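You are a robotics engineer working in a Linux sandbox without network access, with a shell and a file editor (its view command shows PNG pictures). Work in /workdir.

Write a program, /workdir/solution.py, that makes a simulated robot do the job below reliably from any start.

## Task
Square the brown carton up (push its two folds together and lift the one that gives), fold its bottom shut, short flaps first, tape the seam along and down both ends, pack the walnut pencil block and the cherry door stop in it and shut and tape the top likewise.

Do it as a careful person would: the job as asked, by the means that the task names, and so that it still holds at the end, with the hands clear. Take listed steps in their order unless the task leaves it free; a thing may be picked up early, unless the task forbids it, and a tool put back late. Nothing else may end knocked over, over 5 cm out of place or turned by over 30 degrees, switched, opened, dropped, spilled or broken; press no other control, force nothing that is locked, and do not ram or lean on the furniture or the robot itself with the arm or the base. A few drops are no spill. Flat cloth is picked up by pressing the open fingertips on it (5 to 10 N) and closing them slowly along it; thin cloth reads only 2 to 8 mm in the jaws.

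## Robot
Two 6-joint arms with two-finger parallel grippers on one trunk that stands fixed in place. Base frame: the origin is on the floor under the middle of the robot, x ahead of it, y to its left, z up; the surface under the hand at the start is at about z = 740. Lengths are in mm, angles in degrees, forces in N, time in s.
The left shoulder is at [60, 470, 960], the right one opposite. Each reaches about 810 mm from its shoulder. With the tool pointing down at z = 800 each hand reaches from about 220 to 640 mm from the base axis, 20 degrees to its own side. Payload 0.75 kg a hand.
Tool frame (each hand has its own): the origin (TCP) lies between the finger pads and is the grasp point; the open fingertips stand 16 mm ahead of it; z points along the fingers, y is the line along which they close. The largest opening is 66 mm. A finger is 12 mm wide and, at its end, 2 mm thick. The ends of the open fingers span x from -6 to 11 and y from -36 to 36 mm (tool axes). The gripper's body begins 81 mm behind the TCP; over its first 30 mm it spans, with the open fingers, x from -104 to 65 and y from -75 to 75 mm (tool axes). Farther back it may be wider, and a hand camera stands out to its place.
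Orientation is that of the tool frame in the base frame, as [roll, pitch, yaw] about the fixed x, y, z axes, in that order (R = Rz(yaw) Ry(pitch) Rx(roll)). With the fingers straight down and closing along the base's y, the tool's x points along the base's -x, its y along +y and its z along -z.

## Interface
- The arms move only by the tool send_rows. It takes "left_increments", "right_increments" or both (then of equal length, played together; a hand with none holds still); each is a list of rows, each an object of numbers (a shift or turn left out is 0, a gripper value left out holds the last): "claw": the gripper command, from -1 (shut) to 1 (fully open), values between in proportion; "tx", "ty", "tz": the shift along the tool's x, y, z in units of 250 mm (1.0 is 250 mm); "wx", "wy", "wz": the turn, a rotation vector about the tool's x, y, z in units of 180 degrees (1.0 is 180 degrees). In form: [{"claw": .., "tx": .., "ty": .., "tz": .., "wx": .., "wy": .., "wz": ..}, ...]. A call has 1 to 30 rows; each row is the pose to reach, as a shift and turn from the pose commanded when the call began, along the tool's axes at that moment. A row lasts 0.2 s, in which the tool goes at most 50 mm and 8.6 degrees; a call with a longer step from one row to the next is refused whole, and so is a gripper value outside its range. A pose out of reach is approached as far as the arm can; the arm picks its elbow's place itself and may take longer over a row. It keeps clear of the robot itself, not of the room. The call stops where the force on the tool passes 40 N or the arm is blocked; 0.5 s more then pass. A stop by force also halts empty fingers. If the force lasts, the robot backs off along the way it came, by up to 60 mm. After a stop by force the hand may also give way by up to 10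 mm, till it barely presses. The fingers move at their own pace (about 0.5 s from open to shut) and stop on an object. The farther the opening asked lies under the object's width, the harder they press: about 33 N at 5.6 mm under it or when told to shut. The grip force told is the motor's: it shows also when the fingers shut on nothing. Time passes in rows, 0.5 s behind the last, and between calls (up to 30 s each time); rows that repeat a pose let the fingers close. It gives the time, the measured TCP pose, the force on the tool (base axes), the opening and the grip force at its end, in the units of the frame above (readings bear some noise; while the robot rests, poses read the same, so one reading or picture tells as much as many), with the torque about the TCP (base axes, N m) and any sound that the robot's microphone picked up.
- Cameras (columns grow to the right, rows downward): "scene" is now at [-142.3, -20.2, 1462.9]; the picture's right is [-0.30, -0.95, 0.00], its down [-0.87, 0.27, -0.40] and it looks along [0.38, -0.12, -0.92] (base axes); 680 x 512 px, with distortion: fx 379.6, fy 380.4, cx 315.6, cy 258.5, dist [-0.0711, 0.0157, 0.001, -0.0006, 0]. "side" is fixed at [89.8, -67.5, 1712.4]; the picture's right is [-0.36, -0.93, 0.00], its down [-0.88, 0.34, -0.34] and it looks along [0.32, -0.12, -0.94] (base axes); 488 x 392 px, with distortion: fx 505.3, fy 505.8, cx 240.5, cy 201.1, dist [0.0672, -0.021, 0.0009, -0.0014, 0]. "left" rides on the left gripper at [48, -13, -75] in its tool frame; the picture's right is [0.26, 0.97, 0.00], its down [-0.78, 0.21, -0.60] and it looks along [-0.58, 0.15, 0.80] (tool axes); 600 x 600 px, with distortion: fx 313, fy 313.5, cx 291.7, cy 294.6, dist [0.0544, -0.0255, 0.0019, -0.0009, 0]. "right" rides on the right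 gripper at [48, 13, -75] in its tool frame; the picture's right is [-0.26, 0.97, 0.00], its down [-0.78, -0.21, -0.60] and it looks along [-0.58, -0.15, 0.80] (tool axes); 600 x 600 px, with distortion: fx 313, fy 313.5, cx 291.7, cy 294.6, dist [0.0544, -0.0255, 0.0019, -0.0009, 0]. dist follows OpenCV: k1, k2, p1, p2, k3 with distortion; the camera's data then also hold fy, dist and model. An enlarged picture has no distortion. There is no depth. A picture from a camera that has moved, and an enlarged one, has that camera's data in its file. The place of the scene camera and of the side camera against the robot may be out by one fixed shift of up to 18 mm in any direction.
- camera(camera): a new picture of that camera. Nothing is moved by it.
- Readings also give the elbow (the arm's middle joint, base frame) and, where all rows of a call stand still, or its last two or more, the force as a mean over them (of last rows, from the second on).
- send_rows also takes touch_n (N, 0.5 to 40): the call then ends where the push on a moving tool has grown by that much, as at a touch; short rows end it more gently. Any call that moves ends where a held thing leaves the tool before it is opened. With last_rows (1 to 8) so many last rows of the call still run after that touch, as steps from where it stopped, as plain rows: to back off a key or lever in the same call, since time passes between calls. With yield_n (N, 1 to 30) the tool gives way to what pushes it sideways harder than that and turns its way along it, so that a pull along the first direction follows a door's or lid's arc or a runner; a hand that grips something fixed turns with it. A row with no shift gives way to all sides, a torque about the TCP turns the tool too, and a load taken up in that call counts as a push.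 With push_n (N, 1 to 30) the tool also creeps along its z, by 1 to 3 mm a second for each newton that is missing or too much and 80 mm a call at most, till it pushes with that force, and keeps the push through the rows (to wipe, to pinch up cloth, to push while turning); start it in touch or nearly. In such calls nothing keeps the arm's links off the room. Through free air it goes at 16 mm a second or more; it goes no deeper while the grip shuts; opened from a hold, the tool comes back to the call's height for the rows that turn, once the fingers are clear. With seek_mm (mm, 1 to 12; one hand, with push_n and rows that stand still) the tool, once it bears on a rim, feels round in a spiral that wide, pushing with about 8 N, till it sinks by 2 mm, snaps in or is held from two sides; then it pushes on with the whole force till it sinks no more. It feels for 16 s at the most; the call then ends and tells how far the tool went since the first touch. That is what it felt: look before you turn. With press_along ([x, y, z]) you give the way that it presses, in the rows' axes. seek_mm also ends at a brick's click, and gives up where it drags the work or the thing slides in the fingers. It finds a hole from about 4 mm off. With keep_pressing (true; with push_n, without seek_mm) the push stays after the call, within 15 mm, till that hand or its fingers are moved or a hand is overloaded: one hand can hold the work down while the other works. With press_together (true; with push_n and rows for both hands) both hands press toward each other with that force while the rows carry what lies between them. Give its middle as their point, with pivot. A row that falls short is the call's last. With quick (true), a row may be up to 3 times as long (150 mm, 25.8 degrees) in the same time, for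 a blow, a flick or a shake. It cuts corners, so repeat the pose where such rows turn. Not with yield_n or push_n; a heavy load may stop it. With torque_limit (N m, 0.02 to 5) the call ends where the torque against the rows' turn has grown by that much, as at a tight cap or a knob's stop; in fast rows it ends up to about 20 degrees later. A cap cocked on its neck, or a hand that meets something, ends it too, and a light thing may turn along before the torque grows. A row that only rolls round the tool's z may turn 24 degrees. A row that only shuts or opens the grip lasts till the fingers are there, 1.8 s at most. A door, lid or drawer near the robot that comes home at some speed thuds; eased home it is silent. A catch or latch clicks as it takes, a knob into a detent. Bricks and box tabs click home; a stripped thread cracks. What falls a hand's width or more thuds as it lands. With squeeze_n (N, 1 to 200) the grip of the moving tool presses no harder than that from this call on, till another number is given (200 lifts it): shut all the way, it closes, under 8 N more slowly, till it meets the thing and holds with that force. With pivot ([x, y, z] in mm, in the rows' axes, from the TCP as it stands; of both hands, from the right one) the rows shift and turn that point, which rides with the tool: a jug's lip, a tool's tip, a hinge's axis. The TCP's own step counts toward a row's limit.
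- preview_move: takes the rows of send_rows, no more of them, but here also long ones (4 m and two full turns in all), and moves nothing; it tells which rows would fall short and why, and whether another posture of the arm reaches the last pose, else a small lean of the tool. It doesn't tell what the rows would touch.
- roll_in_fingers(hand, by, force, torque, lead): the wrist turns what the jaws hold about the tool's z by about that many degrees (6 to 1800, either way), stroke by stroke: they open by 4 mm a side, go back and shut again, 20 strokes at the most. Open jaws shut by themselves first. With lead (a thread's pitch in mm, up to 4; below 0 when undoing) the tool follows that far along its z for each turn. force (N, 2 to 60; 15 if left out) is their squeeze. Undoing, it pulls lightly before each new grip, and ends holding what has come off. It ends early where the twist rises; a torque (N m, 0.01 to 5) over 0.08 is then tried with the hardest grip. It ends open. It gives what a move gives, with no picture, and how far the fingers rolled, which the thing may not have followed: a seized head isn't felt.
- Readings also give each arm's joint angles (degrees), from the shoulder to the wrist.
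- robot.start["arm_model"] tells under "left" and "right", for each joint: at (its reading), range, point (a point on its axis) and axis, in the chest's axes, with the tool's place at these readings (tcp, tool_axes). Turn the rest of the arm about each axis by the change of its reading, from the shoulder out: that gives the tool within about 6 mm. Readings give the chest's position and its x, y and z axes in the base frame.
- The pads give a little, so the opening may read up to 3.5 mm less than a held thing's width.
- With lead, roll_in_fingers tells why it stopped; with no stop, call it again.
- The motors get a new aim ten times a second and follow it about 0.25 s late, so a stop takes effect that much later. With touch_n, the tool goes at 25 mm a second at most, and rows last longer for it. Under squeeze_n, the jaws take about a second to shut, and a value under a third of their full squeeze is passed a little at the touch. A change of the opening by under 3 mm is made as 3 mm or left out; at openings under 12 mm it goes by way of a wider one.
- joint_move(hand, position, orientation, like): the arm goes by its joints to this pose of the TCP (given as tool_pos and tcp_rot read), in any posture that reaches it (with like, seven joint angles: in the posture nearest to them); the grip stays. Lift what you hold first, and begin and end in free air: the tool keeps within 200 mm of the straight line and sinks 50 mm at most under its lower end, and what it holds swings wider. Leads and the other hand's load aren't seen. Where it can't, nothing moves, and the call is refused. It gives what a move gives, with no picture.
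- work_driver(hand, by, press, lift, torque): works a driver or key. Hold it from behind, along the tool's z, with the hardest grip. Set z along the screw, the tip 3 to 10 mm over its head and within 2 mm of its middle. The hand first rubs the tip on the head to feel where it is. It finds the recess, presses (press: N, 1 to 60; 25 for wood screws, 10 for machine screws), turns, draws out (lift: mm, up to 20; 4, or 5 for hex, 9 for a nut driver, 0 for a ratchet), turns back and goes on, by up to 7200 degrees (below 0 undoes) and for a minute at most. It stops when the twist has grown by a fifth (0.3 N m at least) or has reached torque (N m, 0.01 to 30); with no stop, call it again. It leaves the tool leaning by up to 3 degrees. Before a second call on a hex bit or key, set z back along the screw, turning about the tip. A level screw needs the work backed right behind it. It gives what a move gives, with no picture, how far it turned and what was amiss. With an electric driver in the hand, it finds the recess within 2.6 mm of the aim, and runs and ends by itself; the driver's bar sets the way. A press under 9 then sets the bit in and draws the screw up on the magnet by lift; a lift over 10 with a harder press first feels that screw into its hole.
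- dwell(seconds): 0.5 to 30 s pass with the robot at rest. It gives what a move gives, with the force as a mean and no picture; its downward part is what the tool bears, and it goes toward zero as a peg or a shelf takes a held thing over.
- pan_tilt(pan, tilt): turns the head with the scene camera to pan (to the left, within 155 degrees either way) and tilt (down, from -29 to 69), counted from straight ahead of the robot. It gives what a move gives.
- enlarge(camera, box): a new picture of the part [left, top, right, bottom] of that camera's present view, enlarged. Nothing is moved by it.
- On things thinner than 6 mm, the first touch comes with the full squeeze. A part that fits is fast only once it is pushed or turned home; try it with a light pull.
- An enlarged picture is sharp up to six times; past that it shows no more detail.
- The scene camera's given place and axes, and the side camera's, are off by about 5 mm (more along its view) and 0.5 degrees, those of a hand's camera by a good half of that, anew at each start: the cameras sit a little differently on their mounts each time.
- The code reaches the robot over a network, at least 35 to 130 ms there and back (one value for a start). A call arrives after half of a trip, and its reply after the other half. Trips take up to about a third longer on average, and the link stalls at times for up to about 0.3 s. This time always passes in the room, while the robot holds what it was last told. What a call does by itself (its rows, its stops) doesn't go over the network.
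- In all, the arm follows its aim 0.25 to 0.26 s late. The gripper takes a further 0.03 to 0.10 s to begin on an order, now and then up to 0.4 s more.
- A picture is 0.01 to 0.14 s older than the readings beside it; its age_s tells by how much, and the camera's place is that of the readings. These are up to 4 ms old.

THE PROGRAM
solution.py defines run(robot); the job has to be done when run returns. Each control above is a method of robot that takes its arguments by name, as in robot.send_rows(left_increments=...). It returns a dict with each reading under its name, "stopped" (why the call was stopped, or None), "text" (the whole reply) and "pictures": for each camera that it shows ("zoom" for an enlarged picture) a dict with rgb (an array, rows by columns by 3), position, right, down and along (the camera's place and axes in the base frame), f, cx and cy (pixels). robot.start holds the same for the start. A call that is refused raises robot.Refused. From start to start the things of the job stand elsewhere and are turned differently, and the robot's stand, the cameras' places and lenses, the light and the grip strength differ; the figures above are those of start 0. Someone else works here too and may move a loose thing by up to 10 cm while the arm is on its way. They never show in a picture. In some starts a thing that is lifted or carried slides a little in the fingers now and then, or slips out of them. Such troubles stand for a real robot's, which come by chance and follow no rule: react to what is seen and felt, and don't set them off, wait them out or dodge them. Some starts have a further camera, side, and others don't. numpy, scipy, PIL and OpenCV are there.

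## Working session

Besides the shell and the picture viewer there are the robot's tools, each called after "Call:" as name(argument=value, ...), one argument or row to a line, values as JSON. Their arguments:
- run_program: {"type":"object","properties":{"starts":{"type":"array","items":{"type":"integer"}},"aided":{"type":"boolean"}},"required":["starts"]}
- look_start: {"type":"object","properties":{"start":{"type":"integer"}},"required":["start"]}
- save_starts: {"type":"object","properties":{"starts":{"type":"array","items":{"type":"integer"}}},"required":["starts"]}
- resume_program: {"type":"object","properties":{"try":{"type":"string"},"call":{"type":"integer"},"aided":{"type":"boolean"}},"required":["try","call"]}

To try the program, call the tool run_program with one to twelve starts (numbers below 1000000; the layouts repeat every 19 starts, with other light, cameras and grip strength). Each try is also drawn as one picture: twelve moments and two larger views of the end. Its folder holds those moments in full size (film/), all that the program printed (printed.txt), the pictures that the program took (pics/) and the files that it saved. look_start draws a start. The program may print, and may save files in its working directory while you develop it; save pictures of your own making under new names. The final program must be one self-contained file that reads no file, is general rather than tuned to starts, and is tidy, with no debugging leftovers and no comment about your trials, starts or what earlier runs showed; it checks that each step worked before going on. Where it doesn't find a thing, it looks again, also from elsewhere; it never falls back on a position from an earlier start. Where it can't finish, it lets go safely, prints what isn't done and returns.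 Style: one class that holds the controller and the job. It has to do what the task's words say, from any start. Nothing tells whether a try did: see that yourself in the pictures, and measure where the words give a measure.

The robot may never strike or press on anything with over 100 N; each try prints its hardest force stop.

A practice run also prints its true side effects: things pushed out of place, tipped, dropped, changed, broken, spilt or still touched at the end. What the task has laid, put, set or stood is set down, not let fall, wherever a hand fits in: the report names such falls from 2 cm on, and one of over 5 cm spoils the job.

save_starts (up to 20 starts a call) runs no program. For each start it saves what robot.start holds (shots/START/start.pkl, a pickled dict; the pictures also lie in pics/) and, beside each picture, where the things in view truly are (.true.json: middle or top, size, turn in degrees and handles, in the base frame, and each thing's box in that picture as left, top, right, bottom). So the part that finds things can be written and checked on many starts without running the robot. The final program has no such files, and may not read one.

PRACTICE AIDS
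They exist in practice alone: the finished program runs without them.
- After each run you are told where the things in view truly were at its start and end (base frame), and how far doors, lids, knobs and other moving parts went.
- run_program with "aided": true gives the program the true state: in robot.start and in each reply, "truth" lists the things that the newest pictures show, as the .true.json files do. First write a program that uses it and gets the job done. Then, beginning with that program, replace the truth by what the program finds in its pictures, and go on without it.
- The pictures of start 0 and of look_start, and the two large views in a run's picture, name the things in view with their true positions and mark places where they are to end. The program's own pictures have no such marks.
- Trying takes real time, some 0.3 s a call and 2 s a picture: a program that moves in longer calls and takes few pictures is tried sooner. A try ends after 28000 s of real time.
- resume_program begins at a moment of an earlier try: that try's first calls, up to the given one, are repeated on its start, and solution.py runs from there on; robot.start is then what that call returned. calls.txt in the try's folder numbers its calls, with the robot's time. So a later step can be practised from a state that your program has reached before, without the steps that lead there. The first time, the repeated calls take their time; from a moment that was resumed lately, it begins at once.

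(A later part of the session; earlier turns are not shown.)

```bash
cd /workdir; cat src/p4.py src/p6.py src/p9.py
```

```text
    # ------------------------------------------------------------ looking

    def view(self, camera, thing=None):
        """Take a picture. The scene camera's is enlarged around the thing, if one is given."""
        if camera == 'scene' and thing:
            pixels = project(self.overview['lens'], self.camera_pose(self.overview), np.vstack(corners_of(thing)))
            size = np.array(self.overview['log'].shape[1::-1])
            half = size * np.clip(((np.ptp(pixels, axis=0) + 50) / size).max(), 1 / 5, 1) / 2
            centre = np.clip((pixels.min(0) + pixels.max(0)) / 2, half, size - half)
            box = np.rint(np.r_[centre - half, centre + half]).astype(int).tolist()
            picture = self.call('enlarge', camera=camera, box=box)['pictures']['zoom']
        else:
            picture = self.call('camera', camera=camera)['pictures'][camera]
        U, _, V = np.linalg.svd(np.column_stack([picture['right'], picture['down'], picture['along']]))
        lens = (picture['f'], picture.get('fy', picture['f']), picture['cx'], picture['cy'], *picture.get('dist', [0] * 4)[:4])
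        view = dict(camera=camera, log=log_colours(picture['rgb']), lens=lens, pose=(np.array(picture['position']), U @ V))
        view['screens'] = [BASE_PLATE] + self.thing_boxes(*[thing['name']] if thing else SEARCH)
        for hand in HANDS:
            view['screens'] += self.arm_boxes(hand)[:6 if hand == camera else None]
        if camera in HANDS:
            view['joints'] = self.joints(camera)
            view['pose'] = compose(invert(forward(camera, view['joints'])[0]), view['pose'])
        elif not thing:
            self.overview = view
        return view

    def camera_pose(self, view, errors=None):
        errors = self.errors if errors is None else errors
        error = errors[ERRORS_OF[view['camera']]][-6:]
        pose = view['pose'][0] + error[:3], spin(error[3:]) @ view['pose'][1]
        return pose if view['camera'] == 'scene' else compose(self.arm(view['camera'], view['joints'], errors)[0], pose)

    def fitted(self, views, thing, spread):
        """The thing as it best fits the pictures, and how well. spread tells how it may differ from the guess."""
        views = [dict(view, seen_from=self.camera_pose(view)) for view in views]
        spread = np.diag(spread) if np.ndim(spread) == 1 else spread
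        result = fit(views, lambda x, view: (varied(thing, x), view['seen_from']), np.zeros(len(spread)), spread)
        return varied(thing, result['x']), result['match']

    @staticmethod
    def slack(thing, shift=7., turn=3., lift=1., tilt=.3, folds=.3, flaps=.5):
        """A spread for a fit. flaps counts for the carton's upper flaps, if it stands."""
        spread = [shift, shift, lift, tilt, tilt, turn]
        if thing['name'] == 'carton':
            top_up = thing['pose'][1][2, 1]
            spread += [folds] + [flaps if top_up < .7 else .5] * 4 + [flaps if top_up > -.7 else .5] * 4
        return np.array(spread)

    def flaps_swept(self, views, carton):
        """Try each upper flap through its whole range; their edges are too faint to guide the fit of the whole."""
        def merit(guess):
            probes = [probe(view, lambda x, v: (guess, self.camera_pose(v)), np.zeros(1), np.zeros((1, 1))) for view in views]
            return sum((polish([p], np.zeros(1), 1.5)[2] - .4).sum() for p in probes if p)

        for side in ('near', 'far', 'left', 'right'):
            flap = mouth(carton)[side]
            best = max(np.arange(-24, 126 if side in HANDS else 94, 3.), key=lambda angle: merit(bent(carton, {flap['index']: angle}))
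                       - abs(angle - flap['angle']) / 25)
            carton = bent(carton, {flap['index']: best})
        return carton

    def see(self, name, cameras=('scene',), resting=True, **slack):
        """Look at a thing where it is expected, and note how it is; tells whether it was there."""
        guess = grounded(self.things[name]) if resting else self.things[name]
        views = [self.view(camera, guess) for camera in cameras]
        thing, match = self.fitted(views, guess, self.slack(guess, **slack))
        if slack.get('flaps', 0) > 5 and abs(thing['pose'][1][2, 1]) > .7 and match > .25:
            thing, match = self.fitted(views, self.flaps_swept(views, thing), self.slack(thing, 1., .5, .5, .1, .5, 1.5))
        if match >= LEAST_MATCH[name]:
            self.things[name] = thing
        return match >= LEAST_MATCH[name]

    def search(self, guesses, reach, turns, view, **slack):
        """Search a picture for a thing around guesses of it; tells whether it was found."""
        name, slack = guesses[0]['name'], dict(slack, shift=9., turn=5., lift=2.)
        view = dict(view, screens=view['screens'] + self.thing_boxes(name))
        tried = [self.fitted([view], place, self.slack(place, **slack)) for guess in guesses
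                 for place in likely_places(view, self.camera_pose(view), guess, reach, turns)]
        thing, match = max(tried, key=lambda found: found[1])
        if match >= LEAST_MATCH[name]:
            self.things[name] = thing
        return match >= LEAST_MATCH[name]

    def find(self, name, **slack):
        """Find a thing that rests on the table: where it was, near there, anywhere, and with the arms out of the way."""
        for attempt in range(3):
            if name in self.things and self.see(name, **slack):
                return self.things[name]
            view = self.view('scene')
            if name in self.things:
                found = self.search([grounded(self.things[name])], (150, 150), range(-48, 49, 8), view, **slack)
            if (name not in self.things or not found) and (name != 'carton' or name not in self.things):
                place, reach, turns = SEARCH[name]
                self.search([lying(name, *place)], reach, turns, view, **slack)
            if name in self.things and self.see(name, **slack):
                return self.things[name]
            self.stand_aside(attempt)
        raise RuntimeError('the %s is not to be seen' % name)

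    def stand_aside(self, attempt):
        """Take the free hands out of the head's view, to another place each time."""
        for hand in HANDS:
            if not self.held[hand] and not self.push[hand].any():
                self.travel(hand, shifted(PARKED[hand], attempt * (np.sign(SHOULDER[hand][1]) * 110 * LEFT + 40 * UP)), exact=False)

    def still_there(self, name, tolerance=5., **slack):
        """Look again just before touching a thing; fail if it was moved meanwhile."""
        before = self.things[name]
        if not self.see(name, **slack) or self.steps(before['pose'], self.things[name]['pose'], tolerance, tolerance) > 1:
            raise RuntimeError('the %s is no longer where it was' % name)

    def calibrate(self, count):
        """Find the errors of the arms' readings and of the cameras from views of the flat carton."""
        carton, size = self.find('carton'), len(self.errors)
        views = [self.view('scene', carton)]
        for hand in HANDS:
            for bearing, dip, roll in CALIBRATION_VIEWS[hand][:count]:
                R, side = pointing(bearing, dip, roll), np.sign(SHOULDER[hand][1])
                way = self.choose(hand, ([tip_at(middle_of(carton) + side * aside * LEFT - far * R[:, 2], R)]
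                                         for aside in (40, 110, 180) for far in (150, 200, 260, 330)
                                         if far * sin(dip) > 105), opening=FULL_OPENING)
                if way:
                    self.travel(hand, way[0], FULL_OPENING, exact=False)
                    views.append(self.view(hand, carton))
            self.park(hand)
            self.still_there('carton', 2.5)

        def model(x, view):
            camera, wobble = self.camera_pose(view, x[:size]), x[size + 15:]
            return varied(carton, x[size:size + 15]), (camera[0] + wobble[:3], spin(wobble[3:]) @ camera[1])

        start = np.r_[self.errors, np.zeros(21)]
        prior = block_diag(np.linalg.cholesky(self.errors_cov), np.diag(self.slack(carton, 25., 2., 0., 0., .2, 0.)), np.zeros((6, 6)))
        x, cov, good = start, prior @ prior.T, []
        for view in views:
            sizes, modes = np.linalg.eigh(cov[:-6, :-6])
            spread = block_diag(modes * np.sqrt(np.where(sizes > 1e-6, sizes, 0)), np.diag([1.] * 3 + [.2] * 3))
            result = fit([view], model, np.r_[x[:-6], np.zeros(6)], spread, 3)
            if result['match'] > LEAST_MATCH['carton']:
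                x, cov = result['x'], result['cov']
                good.append(view)
        if min(sum(view['camera'] == hand for view in good) for hand in HANDS) < count // 2 - 1:
            raise RuntimeError('too few good views of the carton')
        self.errors, self.errors_cov = x[:size], cov[:size, :size]
        self.things['carton'] = varied(carton, x[size:size + 15])


    # ------------------------------------------------------------ shutting the flaps

    def flaps(self, **slack):
        return mouth(self.find('carton', **dict(folds=2., flaps=10., **slack)))

    def crease_short_flaps(self):
        """Pinch each short flap and bend it in; pushing on upright ones would fold the whole carton flat."""
        for side in ('left', 'right'):
            flap = self.flaps()[side]
            if flap['angle'] > 12:
                continue

            def at(angle, back, lean):
                point, edgeward, _ = on_flap(flap, angle, 42 + back, -CARD / 2)
                return tip_at(point + 18 * ahead, frame(sin(lean) * ahead - cos(lean) * edgeward, -ahead))

            ahead, angles = unit(np.cross(flap['out'], UP)) * np.sign(flap['out'][1]), np.linspace(flap['angle'], 52, 7)
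            way = self.choose('right', ([at(angles[0], 52, lean)] + [at(angle, 0, lean) for angle in angles]
                                        + [at(26, 0, lean), at(26, 56, lean)] for lean in (10, 15, 20, 25, 5)), ('carton',), 50)
            if not way:
                raise RuntimeError('a short flap is out of reach')
            self.travel('right', way[0], 50)
            self.still_there('carton')
            self.move(12, right=way[1])
            self.grasp('right', .8, 8)
            self.move(8, {'right': -3 * UP}, right=way[2:-2])
            self.call('dwell', seconds=1.5)
            self.move(10, {'right': 0 * UP}, right=way[-2])
            self.grip(right=36.)
            self.expect({flap['index']: 23})
            self.move(15, right=way[-1])

    def fold_short_flaps(self):
        """Push both short flaps in at once, and hold them so far down that they stay level."""
        for attempt in range(5):
            flaps = self.flaps()
            start = min(flaps[hand]['angle'] for hand in HANDS)
            if start > 85 - 2 * attempt:
                return

            def at(hand, angle, off=0.):
                point, _, normal = on_flap(flaps[hand], angle, np.interp(angle, (30, 60, 110), (58, 48, 36)), off)
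                return touching(point, normal, pointing(heading(-flaps[hand]['out']), np.interp(angle, (100, 135), (42, 57))))

            for hand in HANDS:
                self.travel(hand, at(hand, start, 22), 20)
            self.still_there('carton', flaps=10.)
            for angles in np.split(np.linspace(start, 134, 15), 3):
                self.move(8, {hand: -6 * on_flap(flaps[hand], angles[-1], 0)[2] for hand in HANDS},
                          **{hand: [at(hand, angle) for angle in angles] for hand in HANDS})
            self.call('dwell', seconds=4)
            self.expect({flaps[hand]['index']: 88 for hand in HANDS})
            self.relax(**{hand: [at(hand, 110), at(hand, 85), at(hand, 60), at(hand, 20, 45)] for hand in HANDS})
        raise RuntimeError('the short flaps spring open')

    @staticmethod
    def pinching(flap, end, angle, back=0.):
        """The pose in which a hand pinches a long flap from its own end. Unlike a push, a pinch doesn't shove the light carton."""
        point, edgeward, _ = on_flap(flap, angle, 44, -CARD / 2)
        lean = 28 if end[1] > 0 else 20
        axes = frame(-cos(lean) * end - sin(lean) * edgeward, -np.sign(end[1]) * edgeward)
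        return tip_at(point + 72 * end - back * axes[:, 2], axes)

    def fold_near_flap(self):
        """With the right hand on the short flaps, the left folds the near long flap over them."""
        flaps = self.flaps()
        if flaps['near']['angle'] > 30:
            return
        at = functools.partial(self.pinching, flaps['near'], flaps['left']['out'])
        hold = tip_at((flaps['left']['hinge'] + flaps['right']['hinge']) / 2 + 25 * flaps['far']['out'], frame(-UP, flaps['near']['out']))
        self.travel('right', shifted(hold, 60 * UP), FULL_OPENING)
        self.travel('left', at(flaps['near']['angle'], 70), 46)
        self.still_there('carton', flaps=10.)
        self.move(8, {'right': -4 * UP}, right=shifted(hold, -5 * UP))
        self.move(12, left=at(flaps['near']['angle']))
        self.grasp('left', .8, 8)
        self.move(8, left=[at(angle) for angle in np.linspace(flaps['near']['angle'], 76, 7)[1:]])
        self.relax(20, right=shifted(hold, 110 * UP + 8 * flaps['far']['out']))
        self.move(8, left=at(64))
        self.expect({flaps['near']['index']: 60, flaps['left']['index']: 88, flaps['right']['index']: 88})

    def fold_far_flap(self):
        flaps = self.flaps()
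        if flaps['far']['angle'] > 30:
            return
        at = functools.partial(self.pinching, flaps['far'], flaps['right']['out'])
        self.travel('right', at(flaps['far']['angle'], 70), 46)
        self.move(12, right=at(flaps['far']['angle']))
        self.grasp('right', .8, 8)
        self.move(8, right=[at(angle) for angle in np.linspace(flaps['far']['angle'], 72, 7)[1:]])
        self.call('dwell', seconds=2)
        self.move(8, right=[at(60), at(46)])
        self.grip(right=30.)
        self.expect({flaps['far']['index']: 42})
        self.move(15, right=at(46, 75))

    def shut_long_flaps(self):
        """Press the far flap down with the right hand, and let the left take over both."""
        if not self.opening['left'] and self.width('left') > .8:
            self.grip(left=30.)
            self.nudge(15, left=-75 * self.aim('left')[1][:, 2])
        flaps = self.flaps()
        far, left = flaps['far'], flaps['left']['out']
        if min(far['angle'], flaps['near']['angle']) < 25:
            raise RuntimeError('the long flaps spring open')
        if far['angle'] < 72:
            def at(angle, axes, off=0.):
                point, _, normal = on_flap(far, angle, np.interp(angle, (45, 90), (60, 48)), off)
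                return touching(point - 15 * left, normal, axes)

            way = self.choose('right', ([at(far['angle'], axes, 20)] + [at(angle, axes) for angle in np.linspace(far['angle'], 90, 5)]
                                        for bearing in (110, 90, 70) for dip in (55, 65) for axes in [pointing(bearing, dip)]), ('carton',), 0)
            if not way:
                raise RuntimeError('the far flap is out of reach')
            self.travel('right', way[0], 0)
            self.move(7, {'right': -8 * UP}, right=way[1:])
            self.press(right=-12 * UP)
            self.expect({far['index']: 90})
        self.hold_shut()
        if self.push['right'].any():
            self.relax(right=shifted(self.aim('right'), 60 * UP - 30 * left))

    def hold_shut(self):
        """Press the left hand's open fingertips on both long flaps, near the carton's left end."""
        flaps = self.flaps()
        near, left = flaps['near'], flaps['left']['out']
        axes = pointing(heading(-left), 35)

        def at(angle, off=0.):
            point = on_flap(near, angle, np.interp(angle, (30, 90), (58, 42.5)), off)[0]
            return tip_at(point + 82 * left, axes, 11, -34)

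        start = min(near['angle'], flaps['far']['angle'], 88)
        self.travel('left', shifted(at(start, 14), 14 * UP), FULL_OPENING)
        self.move(7, {'left': -5 * UP}, left=[at(angle) for angle in np.linspace(start, 90, 5)])
        self.press(left=-20 * UP)
        self.expect({near['index']: 90, flaps['far']['index']: 90})

    # ------------------------------------------------------------ taping

    def see_held(self, hand, pivots=(0,), cameras=('scene',)):
        """Note how the held thing sits in the fingers; it may have swung about the line along which they close."""
        (name, pose), tool = self.held[hand], self.pose(hand)
        views, tried = [self.view(camera, self.things[name]) for camera in (hand,) + cameras], []
        for pivot in pivots:
            guess = dict(self.things[name], pose=compose(tool, swung(pose, np.zeros(3), pivot * LEFT)))
            turns = tool[1] * [2., 5., 2.]
            spread = np.block([[tool[1] * [4., 1.5, 4.], np.cross(np.radians(turns.T), guess['pose'][0] - tool[0]).T], [np.zeros((3, 3)), turns]])
            tried.append(self.fitted(views, guess, spread))
        thing, match = max(tried, key=lambda found: found[1])
        if match < .8 * LEAST_MATCH[name]:
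            raise RuntimeError('the %s is not to be seen in the hand' % name)
        self.things[name], self.held[hand] = thing, (name, compose(invert(tool), thing['pose']))

    def pick(self, hand, name, way, opening, least, most):
        """Come along a way to a thing, and take hold of it."""
        self.travel(hand, way[0], opening)
        self.still_there(name)
        self.move(10, **{hand: way[1]})
        self.settle(hand)
        self.grasp(hand, least, most)
        self.held[hand] = name, compose(invert(self.pose(hand)), self.things[name]['pose'])

    def gun_pivot(self):
        """How far the gun has swung in the fingers: 0 across them as it lay, 90 in line with them."""
        nose = self.held['right'][1][1][:, 0]
        return heading((-nose[0], nose[2]))

    def take_gun(self):
        """Take the tape gun by its handle, and let it swing down till it is in line with the fingers."""
        if not self.holds('right'):
            gun = self.find('tape gun')
            if not self.gun_home or self.steps(self.gun_home, gun['pose'], 25, 12) > 1:
                self.gun_home = gun['pose']
            hold = tip_at(compose(gun['pose'], (HANDLE, np.eye(3)))[0] * LEVEL + (TABLE + 8) * UP, pointing(heading(gun['pose'][1][:, 0]), 90))
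            self.pick('right', 'tape gun', [shifted(hold, 65 * UP), hold], 56, 14, 30)
            self.nudge(14, right=290 * UP + 20 * gun['pose'][1][:, 0])
            self.see_held('right', range(0, 81, 10), ())
        for _ in range(5):
            short = 90 - self.gun_pivot()
            if short < 4:
                return
            self.move(8, right=(self.aim('right')[0], self.aim('right')[1] @ spin(-min(short, 40) * LEFT)))
            self.see_held('right', np.linspace(0, min(short, 40), 4), ())
        raise RuntimeError('the tape gun does not swing into line')

    def put_gun_back(self):
        """Set the gun's nose on the table, and lower its handle while it swings back in the fingers."""
        if not self.holds('right'):
            return
        self.see_held('right', (-10, 0, 10), ())
        pivot, nose = self.gun_pivot(), compose(self.gun_home, (NOSE, np.eye(3)))[0]
        way = [compose(swung(self.gun_home, nose, 52 * share * self.gun_home[1][:, 1]),
                       invert(swung(self.held['right'][1], np.zeros(3), (share - 1) * pivot * LEFT))) for share in np.linspace(1, 0, 9)]
        self.travel('right', shifted(way[0], 45 * UP))
        self.move(8, right=way[0])
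        self.held['right'] = None
        self.things['tape gun'] = dict(self.things['tape gun'], pose=self.gun_home)
        self.move(10, right=way[1:])
        self.grip(right=56.)
        self.nudge(20, right=90 * UP)
        self.park('right')

    def tape_half(self):
        """Tape the seam from its middle to the right end and down that wall, and tear the tape off."""
        flaps = self.flaps()
        if min(flaps[side]['angle'] for side in ('near', 'far')) < 82:
            raise RuntimeError('the long flaps are not shut')
        out = flaps['right']['out']
        edge = (flaps['near']['hinge'] + flaps['far']['hinge']) / 2 + (LONG + CARD) * out + CARD / 2 * UP

        def at(point, tilt):
            axes = spin(tilt * np.cross(UP, out)) @ np.column_stack([-UP, -out, np.cross(UP, out)])
            return compose((point - axes @ ROLLER, axes), invert(self.held['right'][1]))

        start = edge - (LONG + CARD + 9) * out + ROLLER_RADIUS * UP
        self.travel('right', at(start + 35 * UP, 20))
        self.see_held('right')
        self.move(8, right=at(start + 16 * UP, 20))
        self.settle('right')
        self.move(5, right=at(start, 20))
        edge = edge + self.press(right=-8 * UP)['right']
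        self.sounds = ''
        self.move(6, {'right': 2 * out - 8 * UP}, right=at(edge + ROLLER_RADIUS * UP, 20))
        for angle in (30, 60, 90):
            normal = cos(angle) * UP + sin(angle) * out
            self.move(8, {'right': -8 * normal}, right=at(edge + ROLLER_RADIUS * normal, 20 + .72 * angle))
        edge = edge + self.press(right=-8 * out)['right']
        end = edge + ROLLER_RADIUS * out - 52 * UP
        self.move(5, right=at(end, 85))
        self.relax(8, right=at(end + 70 * out, 85))
        for away in (110, 150, 190):
            if 'snap' not in self.sounds:
                self.move(8, right=at(end + away * out, 85))
        if 'snap' not in self.sounds:
            raise RuntimeError('the tape did not tear off')
        self.relax(left=shifted(self.aim('left'), 70 * UP))
        self.park('left')

    def turn_end_for_end(self):
        self.swivel(heading(self.things['carton']['pose'][1][:, 0]) + 180 - wrap(heading(self.things['carton']['pose'][1][:, 0]) + 90, 180), self.standing_place())

    # ------------------------------------------------------------ the job

    def back_off(self):
        pass

    def plan(self):
        seal = [('fold the short flaps', self.crease_short_flaps, self.fold_short_flaps),
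                ('shut and tape', self.fold_near_flap, self.fold_far_flap, self.shut_long_flaps, self.take_gun, self.tape_half, self.put_gun_back),
                ('turn', self.turn_end_for_end),
                ('tape', self.shut_long_flaps, self.take_gun, self.tape_half, self.put_gun_back)]
        return [('find the things', self.survey),
                ('calibrate', functools.partial(self.calibrate, 4)),
                ('bring the carton near', self.bring_near),
                ('calibrate', functools.partial(self.calibrate, 8)),
                ('square the carton', self.pop_open, self.square),
                ('stand it up', self.stand_up)] + seal + [('turn over', self.roll_over, self.stand_up)] + seal
```

```bash
cd /workdir; cat src/p2.py
```

```text
# ---------------------------------------------------------------- shapes of the things


def brown(c):
    return ramp(c[..., 1], .03, .09) * ramp(c[..., 2], .1, .2) * ramp(c[..., 0], 3.3, 3.7)


def walnut(c):
    return ramp(c[..., 1], .1, .18) * ramp(c[..., 2], .05, .12) * ramp(c[..., 2], .55, .45) * ramp(c[..., 0], 4.75, 4.45)


def cherry(c):
    return ramp(c[..., 1], .27, .36) * ramp(c[..., 2], .18, .26) * ramp(c[..., 2], .65, .55) * ramp(c[..., 0], 3.7, 4.1)


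def red(c):
    return ramp(c[..., 1] - c[..., 2], .15, .3) * ramp(c[..., 1], .25, .4)


def amber(c):
    return ramp(c[..., 1], .12, .22) * ramp(c[..., 2], .2, .35)


def black(c):
    return ramp(c[..., 0], 4.8, 4.4)


def white(c):
    return ramp(np.abs(c[..., 1]) + np.abs(c[..., 2]), .3, .2) * ramp(c[..., 0], 4.5, 4.8)


def solid(corners, colour, creases=False, step=9.):
    """A convex body: its face planes, and points strewn along its edges with the two faces that meet there."""
    corners = np.array(corners, float)
    planes = np.unique(ConvexHull(corners).equations.round(5) + 0., axis=0)
    on = np.abs(corners @ planes[:, :3].T + planes[:, 3]) < .02
    points, tangents, faces = [], [], []
    for (a, on_a), (b, on_b) in itertools.combinations(zip(corners, on), 2):
        pair, length = np.flatnonzero(on_a & on_b), norm(b - a)
        if len(pair) == 2 and length > 4.5:
            count = max(1, int(length / step))
            points += [a + (b - a) * (k + .5) / count for k in range(count)]
            tangents += [(b - a) / length] * count
            faces += [pair] * count
    sharp = planes[faces][:, :, :3].prod(1).sum(1) < .8
    return dict(corners=corners, planes=planes, points=np.array(points), tangents=np.array(tangents),
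                faces=np.array(faces), crease=sharp & creases, colour=colour, box=block(*zip(corners.min(0), corners.max(0))))


def cuboid(x, y, z):
    return list(itertools.product(x, y, z))


def cylinder(x, y, radius, heights, sides=24):
    return [(x + radius * cos(a), y + radius * sin(a), z) for a in np.arange(sides) * 360 / sides for z in heights]


LONG, SHORT, CARD, FLAP = 105., 75., 3.4, 75.5  # half sizes inside the carton, card thickness, flap length
HINGE = (50.8, 47.2)  # the long and the short flaps' hinges, from the carton's middle
FLAT = 2.  # the angle at the flat carton's folds
ROLLER, ROLLER_RADIUS = np.array([141., -50., 0.]), 11.  # in the gun's axes: x to its nose, z up as it lies
HANDLE, NOSE = np.array([-87., -17.7, 0.]), np.array([152., -50., -25.])
SHAPES = {
    'carton': [solid(cuboid((-a, a), (-b, b), (-CARD / 2, CARD / 2)), brown)
               for a, b in [(LONG, HINGE[0])] * 2 + [(SHORT, HINGE[1])] * 2]
    + [solid(cuboid((-a, a), (0, FLAP), (-CARD / 2, CARD / 2)), brown) for a in [103.5, 103.5, 71.5, 71.5] * 2],
    'pencil block': [solid(cuboid((-55, 55), (-22, 22), (-19, 19)), walnut, True, 6)],
    'door stop': [solid([(x, y, z) for x, z in ((-60, -17), (-60, 17), (-47, 17), (60, -14), (60, -17)) for y in (-19, 19)],
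                        cherry, True, 6)],
    'tape gun': [solid([c for x, y, z in (((-152, -25), 7.5, 13.5), ((-149, -28), 10.5, 13.5), ((-149, -28), 7.5, 16.5))
                        for c in cuboid(x, (-17.7 - y, -17.7 + y), (-z, z))], red, False, 6),
                 solid(cylinder(36, 9.6, 52.5, (-24.5, 24.5)), amber, True),
                 solid(cylinder(36, 9.6, 36, (-25.5, 25.5)), red),
                 solid(cylinder(*ROLLER[:2], ROLLER_RADIUS, (-25, 25), 12), black)],
    'leaflet': [solid([(x, y + d, z) for x in (-210, 210) for y, z in ((-76, -132), (76, 132)) for d in (0, 2)],
                      white, False, 20)],
}
RESTING_HEIGHT = {'carton': CARD, 'pencil block': 19., 'door stop': 17., 'tape gun': 26.3, 'leaflet': 132.}


def lying(name, x, y, yaw):
    """A thing as it lies on the table at the start. The carton's bends are its folds' angle and its eight flaps'."""
    bends = np.r_[FLAT, np.zeros(8)] if name == 'carton' else np.zeros(0)
    return dict(name=name, pose=(np.array([x, y, TABLE + RESTING_HEIGHT[name]]), spin(yaw * UP)), bends=bends)


def varied(thing, change):
    """A thing after a shift, a turn and a change of its bends."""
    position, R = thing['pose']
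    return dict(thing, pose=(position + change[:3], spin(change[3:6]) @ R), bends=thing['bends'] + change[6:])


def bent(carton, angles):
    """The carton with some of its bends, given by their places, set anew."""
    return dict(carton, bends=np.array([angles.get(k, angle) for k, angle in enumerate(carton['bends'])], float))


def part_poses(thing):
    """The poses of a thing's bodies. The carton's own pose is its front wall's, with x along it and y from bottom
    to top; its bodies are the front, back, left and right wall, then their bottom flaps, then their top flaps."""
    if thing['name'] != 'carton':
        return [thing['pose']] * len(SHAPES[thing['name']])
    origin, R = thing['pose']
    along, up, inward = R.T
    s, c = sin(thing['bends'][0]), cos(thing['bends'][0])
    side, normal = c * along + s * inward, c * inward - s * along
    poses = [(origin + SHORT * side + offset + n * CARD / 2, np.array([R @ [m[2], 0, -m[0]], up, n]).T)
             for offset, n in ((-SHORT * side, -inward), (SHORT * side, inward), (-LONG * along, normal), (LONG * along, -normal))
             for m in [n @ R]]
    for k, angle in enumerate(thing['bends'][1:]):
        (middle, wall), end, s, c = poses[k % 4], 1 if k > 3 else -1, sin(angle), cos(angle)
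        poses.append((middle + end * HINGE[k % 4 > 1] * up, wall @ [[end, 0, 0], [0, end * c, end * s], [0, -s, c]]))
    return poses


def middle_of(thing):
    return np.mean([pose[0] for pose in part_poses(thing)[:4]], axis=0)


def grounded(thing):
    """The thing as it rests on the table, with one of its axes upright."""
    R = thing['pose'][1]
    upright = R[:, np.abs(R[2]).argmax()]
    thing = dict(thing, pose=swung(thing['pose'], middle_of(thing), np.degrees(np.cross(upright * np.sign(upright[2]), UP))))
    return dict(thing, pose=shifted(thing['pose'], (TABLE - np.vstack(corners_of(thing))[:, 2].min()) * UP))


def mouth(carton):
    """The standing carton's upper flaps by side: each one's place in bends, its hinge's middle and outward normal."""
    first, poses, flaps = 8 if carton['pose'][1][2, 1] > 0 else 4, part_poses(carton), {}
    for k in range(4):
        normal = poses[k][1][:, 2]
        side = ('far' if normal[0] > 0 else 'near') if k < 2 else ('left' if normal[1] > 0 else 'right')
        flaps[side] = dict(index=first + k - 3, hinge=poses[first + k][0], out=normal, angle=carton['bends'][first + k - 3])
    return flaps


def on_flap(flap, angle, reach, off=0.):
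    """For a flap folded in by an angle: a point so far from its hinge and off its outer face, the way from
    the hinge to its edge, and its outer face's normal."""
    edgeward, normal = cos(angle) * UP - sin(angle) * flap['out'], cos(angle) * flap['out'] + sin(angle) * UP
    return flap['hinge'] + reach * edgeward + (CARD / 2 + off) * normal, edgeward, normal


def boxes_of(thing):
    """The room that a thing takes up."""
    if thing['name'] == 'leaflet':
        return placed(thing['pose'], [(np.zeros(3), spin(60 * AHEAD), np.array([210., 153., 4.]))])
    return [placed(pose, [body['box']])[0] for pose, body in zip(part_poses(thing), SHAPES[thing['name']])]


def corners_of(thing):
    return [body['corners'] @ R.T + p for (p, R), body in zip(part_poses(thing), SHAPES[thing['name']])]


# ---------------------------------------------------------------- fitting shapes to pictures


def log_colours(rgb):
    """Brightness, red over green and green over blue, as logarithms: the ratios hardly change with the light."""
    g = np.log(cv2.GaussianBlur(rgb.astype(np.float32), (0, 0), .8) + 6)
    return np.dstack([g.mean(2), g[..., 0] - g[..., 1], g[..., 1] - g[..., 2]])


def project(lens, camera, points):
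    """Pixel places of points; the camera is a pose whose axes are right, down and along the view."""
    fx, fy, cx, cy, k1, k2, p1, p2 = lens
    Q = (points - camera[0]) @ camera[1]
    depth = np.maximum(Q[..., 2], 1.)
    x, y = Q[..., 0] / depth, Q[..., 1] / depth
    r = np.minimum(x * x + y * y, 2.2)
    k = 1 + k1 * r + k2 * r * r
    return np.stack([fx * (x * k + 2 * p1 * x * y + p2 * (r + 2 * x * x)) + cx,
                     fy * (y * k + p1 * (r + 2 * y * y) + 2 * p2 * x * y) + cy], -1)


def sample(image, pixels, border=cv2.BORDER_REPLICATE):
    pixels = pixels.astype(np.float32)
    return cv2.remap(image, pixels[..., 0], pixels[..., 1], cv2.INTER_LINEAR, borderMode=border)


def hidden(points, eye, normals, offsets):
    """Which points a convex body, given by its face planes, hides from the eye."""
    out, slope = points @ normals.T + offsets, (eye - points) @ normals.T
    slope[np.abs(slope) < 1e-9] = 1e-9
    at = -out / slope
    return np.maximum(np.where(slope < 0, at, 0).max(1), 2 / norm(eye - points)) < np.where(slope > 0, at, 1).min(1)


def shadowed(points, eye, boxes):
    """Which points lie behind any of the boxes."""
    behind = np.zeros(len(points), bool)
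    for middle, R, half in boxes:
        if (np.abs((eye - middle) @ R) > half).any():
            normals = np.vstack([R.T, -R.T])
            behind |= hidden(points, eye, normals, -normals @ middle - np.tile(half, 2))
    return behind


def in_place(poses, bodies, points):
    positions, axes = (np.array(v)[bodies] for v in zip(*poses))
    return np.einsum('nij,nj->ni', axes, points) + positions


def outline(thing, eye, screens):
    """The points of a thing's edges that show from the eye: their bodies, and places and tangents in those."""
    shape, poses, found = SHAPES[thing['name']], part_poses(thing), []
    for k, (body, (p, R)) in enumerate(zip(shape, poses)):
        facing = (body['planes'] @ np.r_[R.T @ (eye - p), 1] > 0)[body['faces']]
        keep = (facing[:, 0] != facing[:, 1]) | (facing[:, 0] & body['crease'])
        if thing['name'] == 'carton':  # a crease that is hardly bent doesn't show
            straight, y = np.abs(thing['bends'][1:]) < 15, body['points'][:, 1]
            keep &= ~((np.abs(y) > HINGE[k > 1] - .1) & straight[k + 4 * (y > 0)] if k < 4 else (y < .1) & straight[k - 4])
        found.append((np.full(keep.sum(), k), body['points'][keep], body['tangents'][keep]))
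    bodies, points, tangents = (np.concatenate(v) for v in zip(*found))
    places = in_place(poses, bodies, points)
    seen = ~shadowed(places, eye, screens)
    for k, (body, (p, R)) in enumerate(zip(shape, poses)):
        normals = body['planes'][:, :3] @ R.T
        seen &= (bodies == k) | ~hidden(places, eye, normals, body['planes'][:, 3] - normals @ p + .2 * (len(shape) < 12) - .2)
    return bodies[seen], points[seen], tangents[seen]


def probe(view, model, x, spread):
    """Where a picture should show edges, their outward normals, and how they move with each unknown."""
    thing, camera = model(x, view)
    shape, poses, lens = SHAPES[thing['name']], part_poses(thing), view['lens']
    bodies, points, tangents = outline(thing, camera[0], view['screens'])
    places = in_place(poses, bodies, points)
    pixels, depth = project(lens, camera, places), (places - camera[0]) @ camera[1][:, 2]
    along, scale = project(lens, camera, in_place(poses, bodies, points + tangents)) - pixels, lens[0] / np.maximum(depth, 1)
    ok = ((pixels > 3) & (pixels < np.array(view['log'].shape[1::-1]) - 4)).all(1) & (depth > 25) & (norm(along) > .25 * scale)
    if ok.sum() < 4:
        return None
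    bodies, points, pixels, along = bodies[ok], points[ok], pixels[ok], along[ok] / norm(along[ok])[:, None]
    middles = np.array([body['corners'].mean(0) for body in shape])[bodies]
    inward = project(lens, camera, in_place(poses, bodies, points + .05 * (middles - points))) - pixels
    normals = along @ [[0, 1], [-1, 0]]
    normals *= np.where((inward * normals).sum(1) > 0, -1, 1)[:, None]
    slopes = []
    for column in spread.T:
        other, moved = model(x + .02 * column, view)
        slopes.append(((project(lens, moved, in_place(part_poses(other), bodies, points)) - pixels) * normals).sum(1) / .02)
    return dict(log=view['log'], pixels=pixels, normals=normals, along=along, slopes=np.array(slopes).T, scale=scale[ok],
                colours=np.array([body['colour'] for body in shape])[bodies])


def edge_profile(p, reach):
    """Contrast along each probe's normal, and how well the colour on its inner side suits the body."""
    across = p['pixels'][:, None] + p['normals'][:, None] * np.arange(-reach - 4, reach + 5.)[:, None]
    strip = sum(sample(p['log'], across + k * p['along'][:, None]) for k in (-4, -2, 0, 2, 4)) / 5
    contrast = norm((strip[:, 5:-3] - strip[:, 3:-5]) * [.5, 1.2, .7])
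    inner, suits = (strip[:, :-8] + strip[:, 1:-7]) / 2, np.zeros_like(contrast)
    for colour in set(p['colours']):
        suits[p['colours'] == colour] = colour(inner[p['colours'] == colour])
    strength = contrast ** 2 / (contrast ** 2 + .03 ** 2) * suits * (contrast >= maximum_filter1d(contrast, 3, axis=1))
    return contrast, strength


def narrow(probes, mean, cov, rng, rounds=8, count=900):
    """Narrow a cloud of guesses down to those whose edges lie on edges of the pictures."""
    root = np.linalg.cholesky(cov)
    slopes = np.vstack([p['slopes'] for p in probes]) @ root
    sizes, modes = np.linalg.eigh(slopes.T @ slopes / len(slopes))
    felt = sizes >= min(.05, sizes[-1])
    slopes, basis, rest = slopes @ modes[:, felt], root @ modes[:, felt], root @ modes[:, ~felt]
    reach = int(np.clip(3 * norm(slopes).max(), 8, 110))
    strength = np.vstack([edge_profile(p, reach)[1] for p in probes])
    blurred = np.array([np.minimum(gaussian_filter1d(strength, w, axis=1, mode='constant') * w * 2.5,
                                   maximum_filter1d(strength, 4 * w + 1, axis=1)) for w in (1, 2, 4, 8, 16, 32)], np.float32)
    rows, centre, cloud = np.arange(len(slopes)), np.zeros(felt.sum()), np.eye(felt.sum())
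    for _ in range(rounds):
        root = np.linalg.cholesky(cloud)
        table = blurred[np.clip(np.round(np.log2(.4 * norm(slopes @ root) + 1e-6)), 0, 5).astype(int), rows].ravel()
        guesses = centre + rng.standard_normal((count, len(centre))) @ root.T
        index = np.clip(np.rint(guesses @ slopes.T).astype(int) + reach, 0, 2 * reach) + rows * (2 * reach + 1)
        score = min(.25, 60 / len(rows)) * table[index].sum(1) - .5 * ((guesses @ basis.T + mean) ** 2).sum(1)
        best = guesses[np.argsort(-score)[:count // 12]]
        centre, cloud = best.mean(0), .75 * np.cov(best.T).reshape(cloud.shape) + .25 * cloud
    return basis @ centre, 3 * basis @ cloud @ basis.T + rest @ rest.T + .004 * np.eye(len(mean))


def polish(probes, mean, width):
    """One least-squares step onto the nearest edges. Also gives the covariance and how well each point hit."""
    reach, found = int(3 * width + 2), []
    for p in probes:
        contrast, strength = edge_profile(p, reach)
        a, b, c = contrast[:, :-2], contrast[:, 1:-1], contrast[:, 2:]
        at = np.arange(1 - reach, reach) + np.clip(.5 * (a - c) / np.minimum(a - 2 * b + c, -1e-6), -.5, .5)
        merit = strength[:, 1:-1] * np.exp(-.5 * (at / (width * np.maximum(1, p['scale'] / 1.5))[:, None]) ** 2)
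        best = np.arange(len(merit)), merit.argmax(1)
        found.append((at[best], merit[best], np.hypot(.7, .9 * p['scale'])))
    offsets, hits, noise = (np.concatenate(v) for v in zip(*found))
    slopes, weights = np.vstack([p['slopes'] for p in probes]), hits * (hits > .1) / noise ** 2 / 4
    cov = np.linalg.inv(slopes.T @ (slopes * weights[:, None]) + np.eye(len(mean)))
    return cov @ (slopes.T @ (weights * offsets) - mean), cov, hits


def fit(views, model, start, spread, sweeps=2):
    """Fit unknowns to pictures. model(x, view) gives a thing and the camera; the prior is start + spread @ noise.
    The result's match is the share of the expected edge points that were found."""
    spread = spread[:, spread.any(0)]
    rng, z, cov = np.random.default_rng(0), np.zeros(spread.shape[1]), np.eye(spread.shape[1])
    for width in [0] * sweeps + [2.5, 1.8, 1.5, 1.5]:
        probes = [p for p in (probe(view, model, start + spread @ z, spread) for view in views) if p]
        if not probes:
            return dict(x=start, cov=spread @ spread.T, match=0., hits=0.)
        if width:
            step, cov, hits = polish(probes, z, width)
        else:
            step, cov = narrow(probes, z, cov, rng)
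        z = z + step
    return dict(x=start + spread @ z, cov=spread @ cov @ spread.T, match=hits.sum() / max(len(hits), 25), hits=hits.sum())


def likely_places(view, camera, thing, reach, turns, count=5, cell=4.):
    """Copies of a thing, shifted over the table and turned, whose silhouette has its colours and stands out."""
    middle, eye, pad = middle_of(thing), camera[0], 380
    cells = np.array([np.arange(-r - pad, r + pad + 1, cell) for r in reach], object)
    grid = np.stack(np.meshgrid(*cells, [0], indexing='ij'), -1)[:, :, 0].astype(float) + middle
    picture = sample(view['log'], project(view['lens'], camera, grid), cv2.BORDER_CONSTANT)
    shape, size, found = SHAPES[thing['name']], int(2 * pad / cell) + 1, []
    maps = {colour: colour(picture).astype(np.float32) for colour in {body['colour'] for body in shape}}
    for turn in turns:
        guess, masks = dict(thing, pose=swung(thing['pose'], middle, turn * UP)), np.zeros((size, size), np.uint8)
        for k, corners in enumerate(corners_of(guess)):
            flat = eye + (corners - eye) * ((middle[2] - eye[2]) / (corners[:, 2:] - eye[2]))
            cv2.fillConvexPoly(masks, cv2.convexHull(np.rint((flat - middle + pad)[:, 1::-1] / cell).astype(np.int32)), k + 1)
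        ring = (cv2.dilate(masks, np.ones((11, 11))) > 0) & (cv2.dilate(masks, np.ones((3, 3))) == 0)
        score = 0
        for colour, image in maps.items():
            inside = np.isin(masks, [k + 1 for k, body in enumerate(shape) if body['colour'] is colour])
            kernel = inside / (masks > 0).sum() - ring / ring.sum() * inside.sum() / (masks > 0).sum()
            score = score + cv2.matchTemplate(image, kernel.astype(np.float32), cv2.TM_CCORR)
        for i, j in np.argwhere(score == cv2.dilate(score, np.ones((15, 15)))):
            found.append((score[i, j], turn, np.array([i * cell - reach[0], j * cell - reach[1], 0])))
    chosen = []
    for score, turn, shift in sorted(found, key=lambda f: -f[0])[:200]:
        if all(norm(shift - s) > 25 or abs(wrap(turn - t)) > 25 for t, s in chosen):
            chosen.append((turn, shift))
    return [dict(thing, pose=shifted(swung(thing['pose'], middle, turn * UP), shift)) for turn, shift in chosen[:count]]
```

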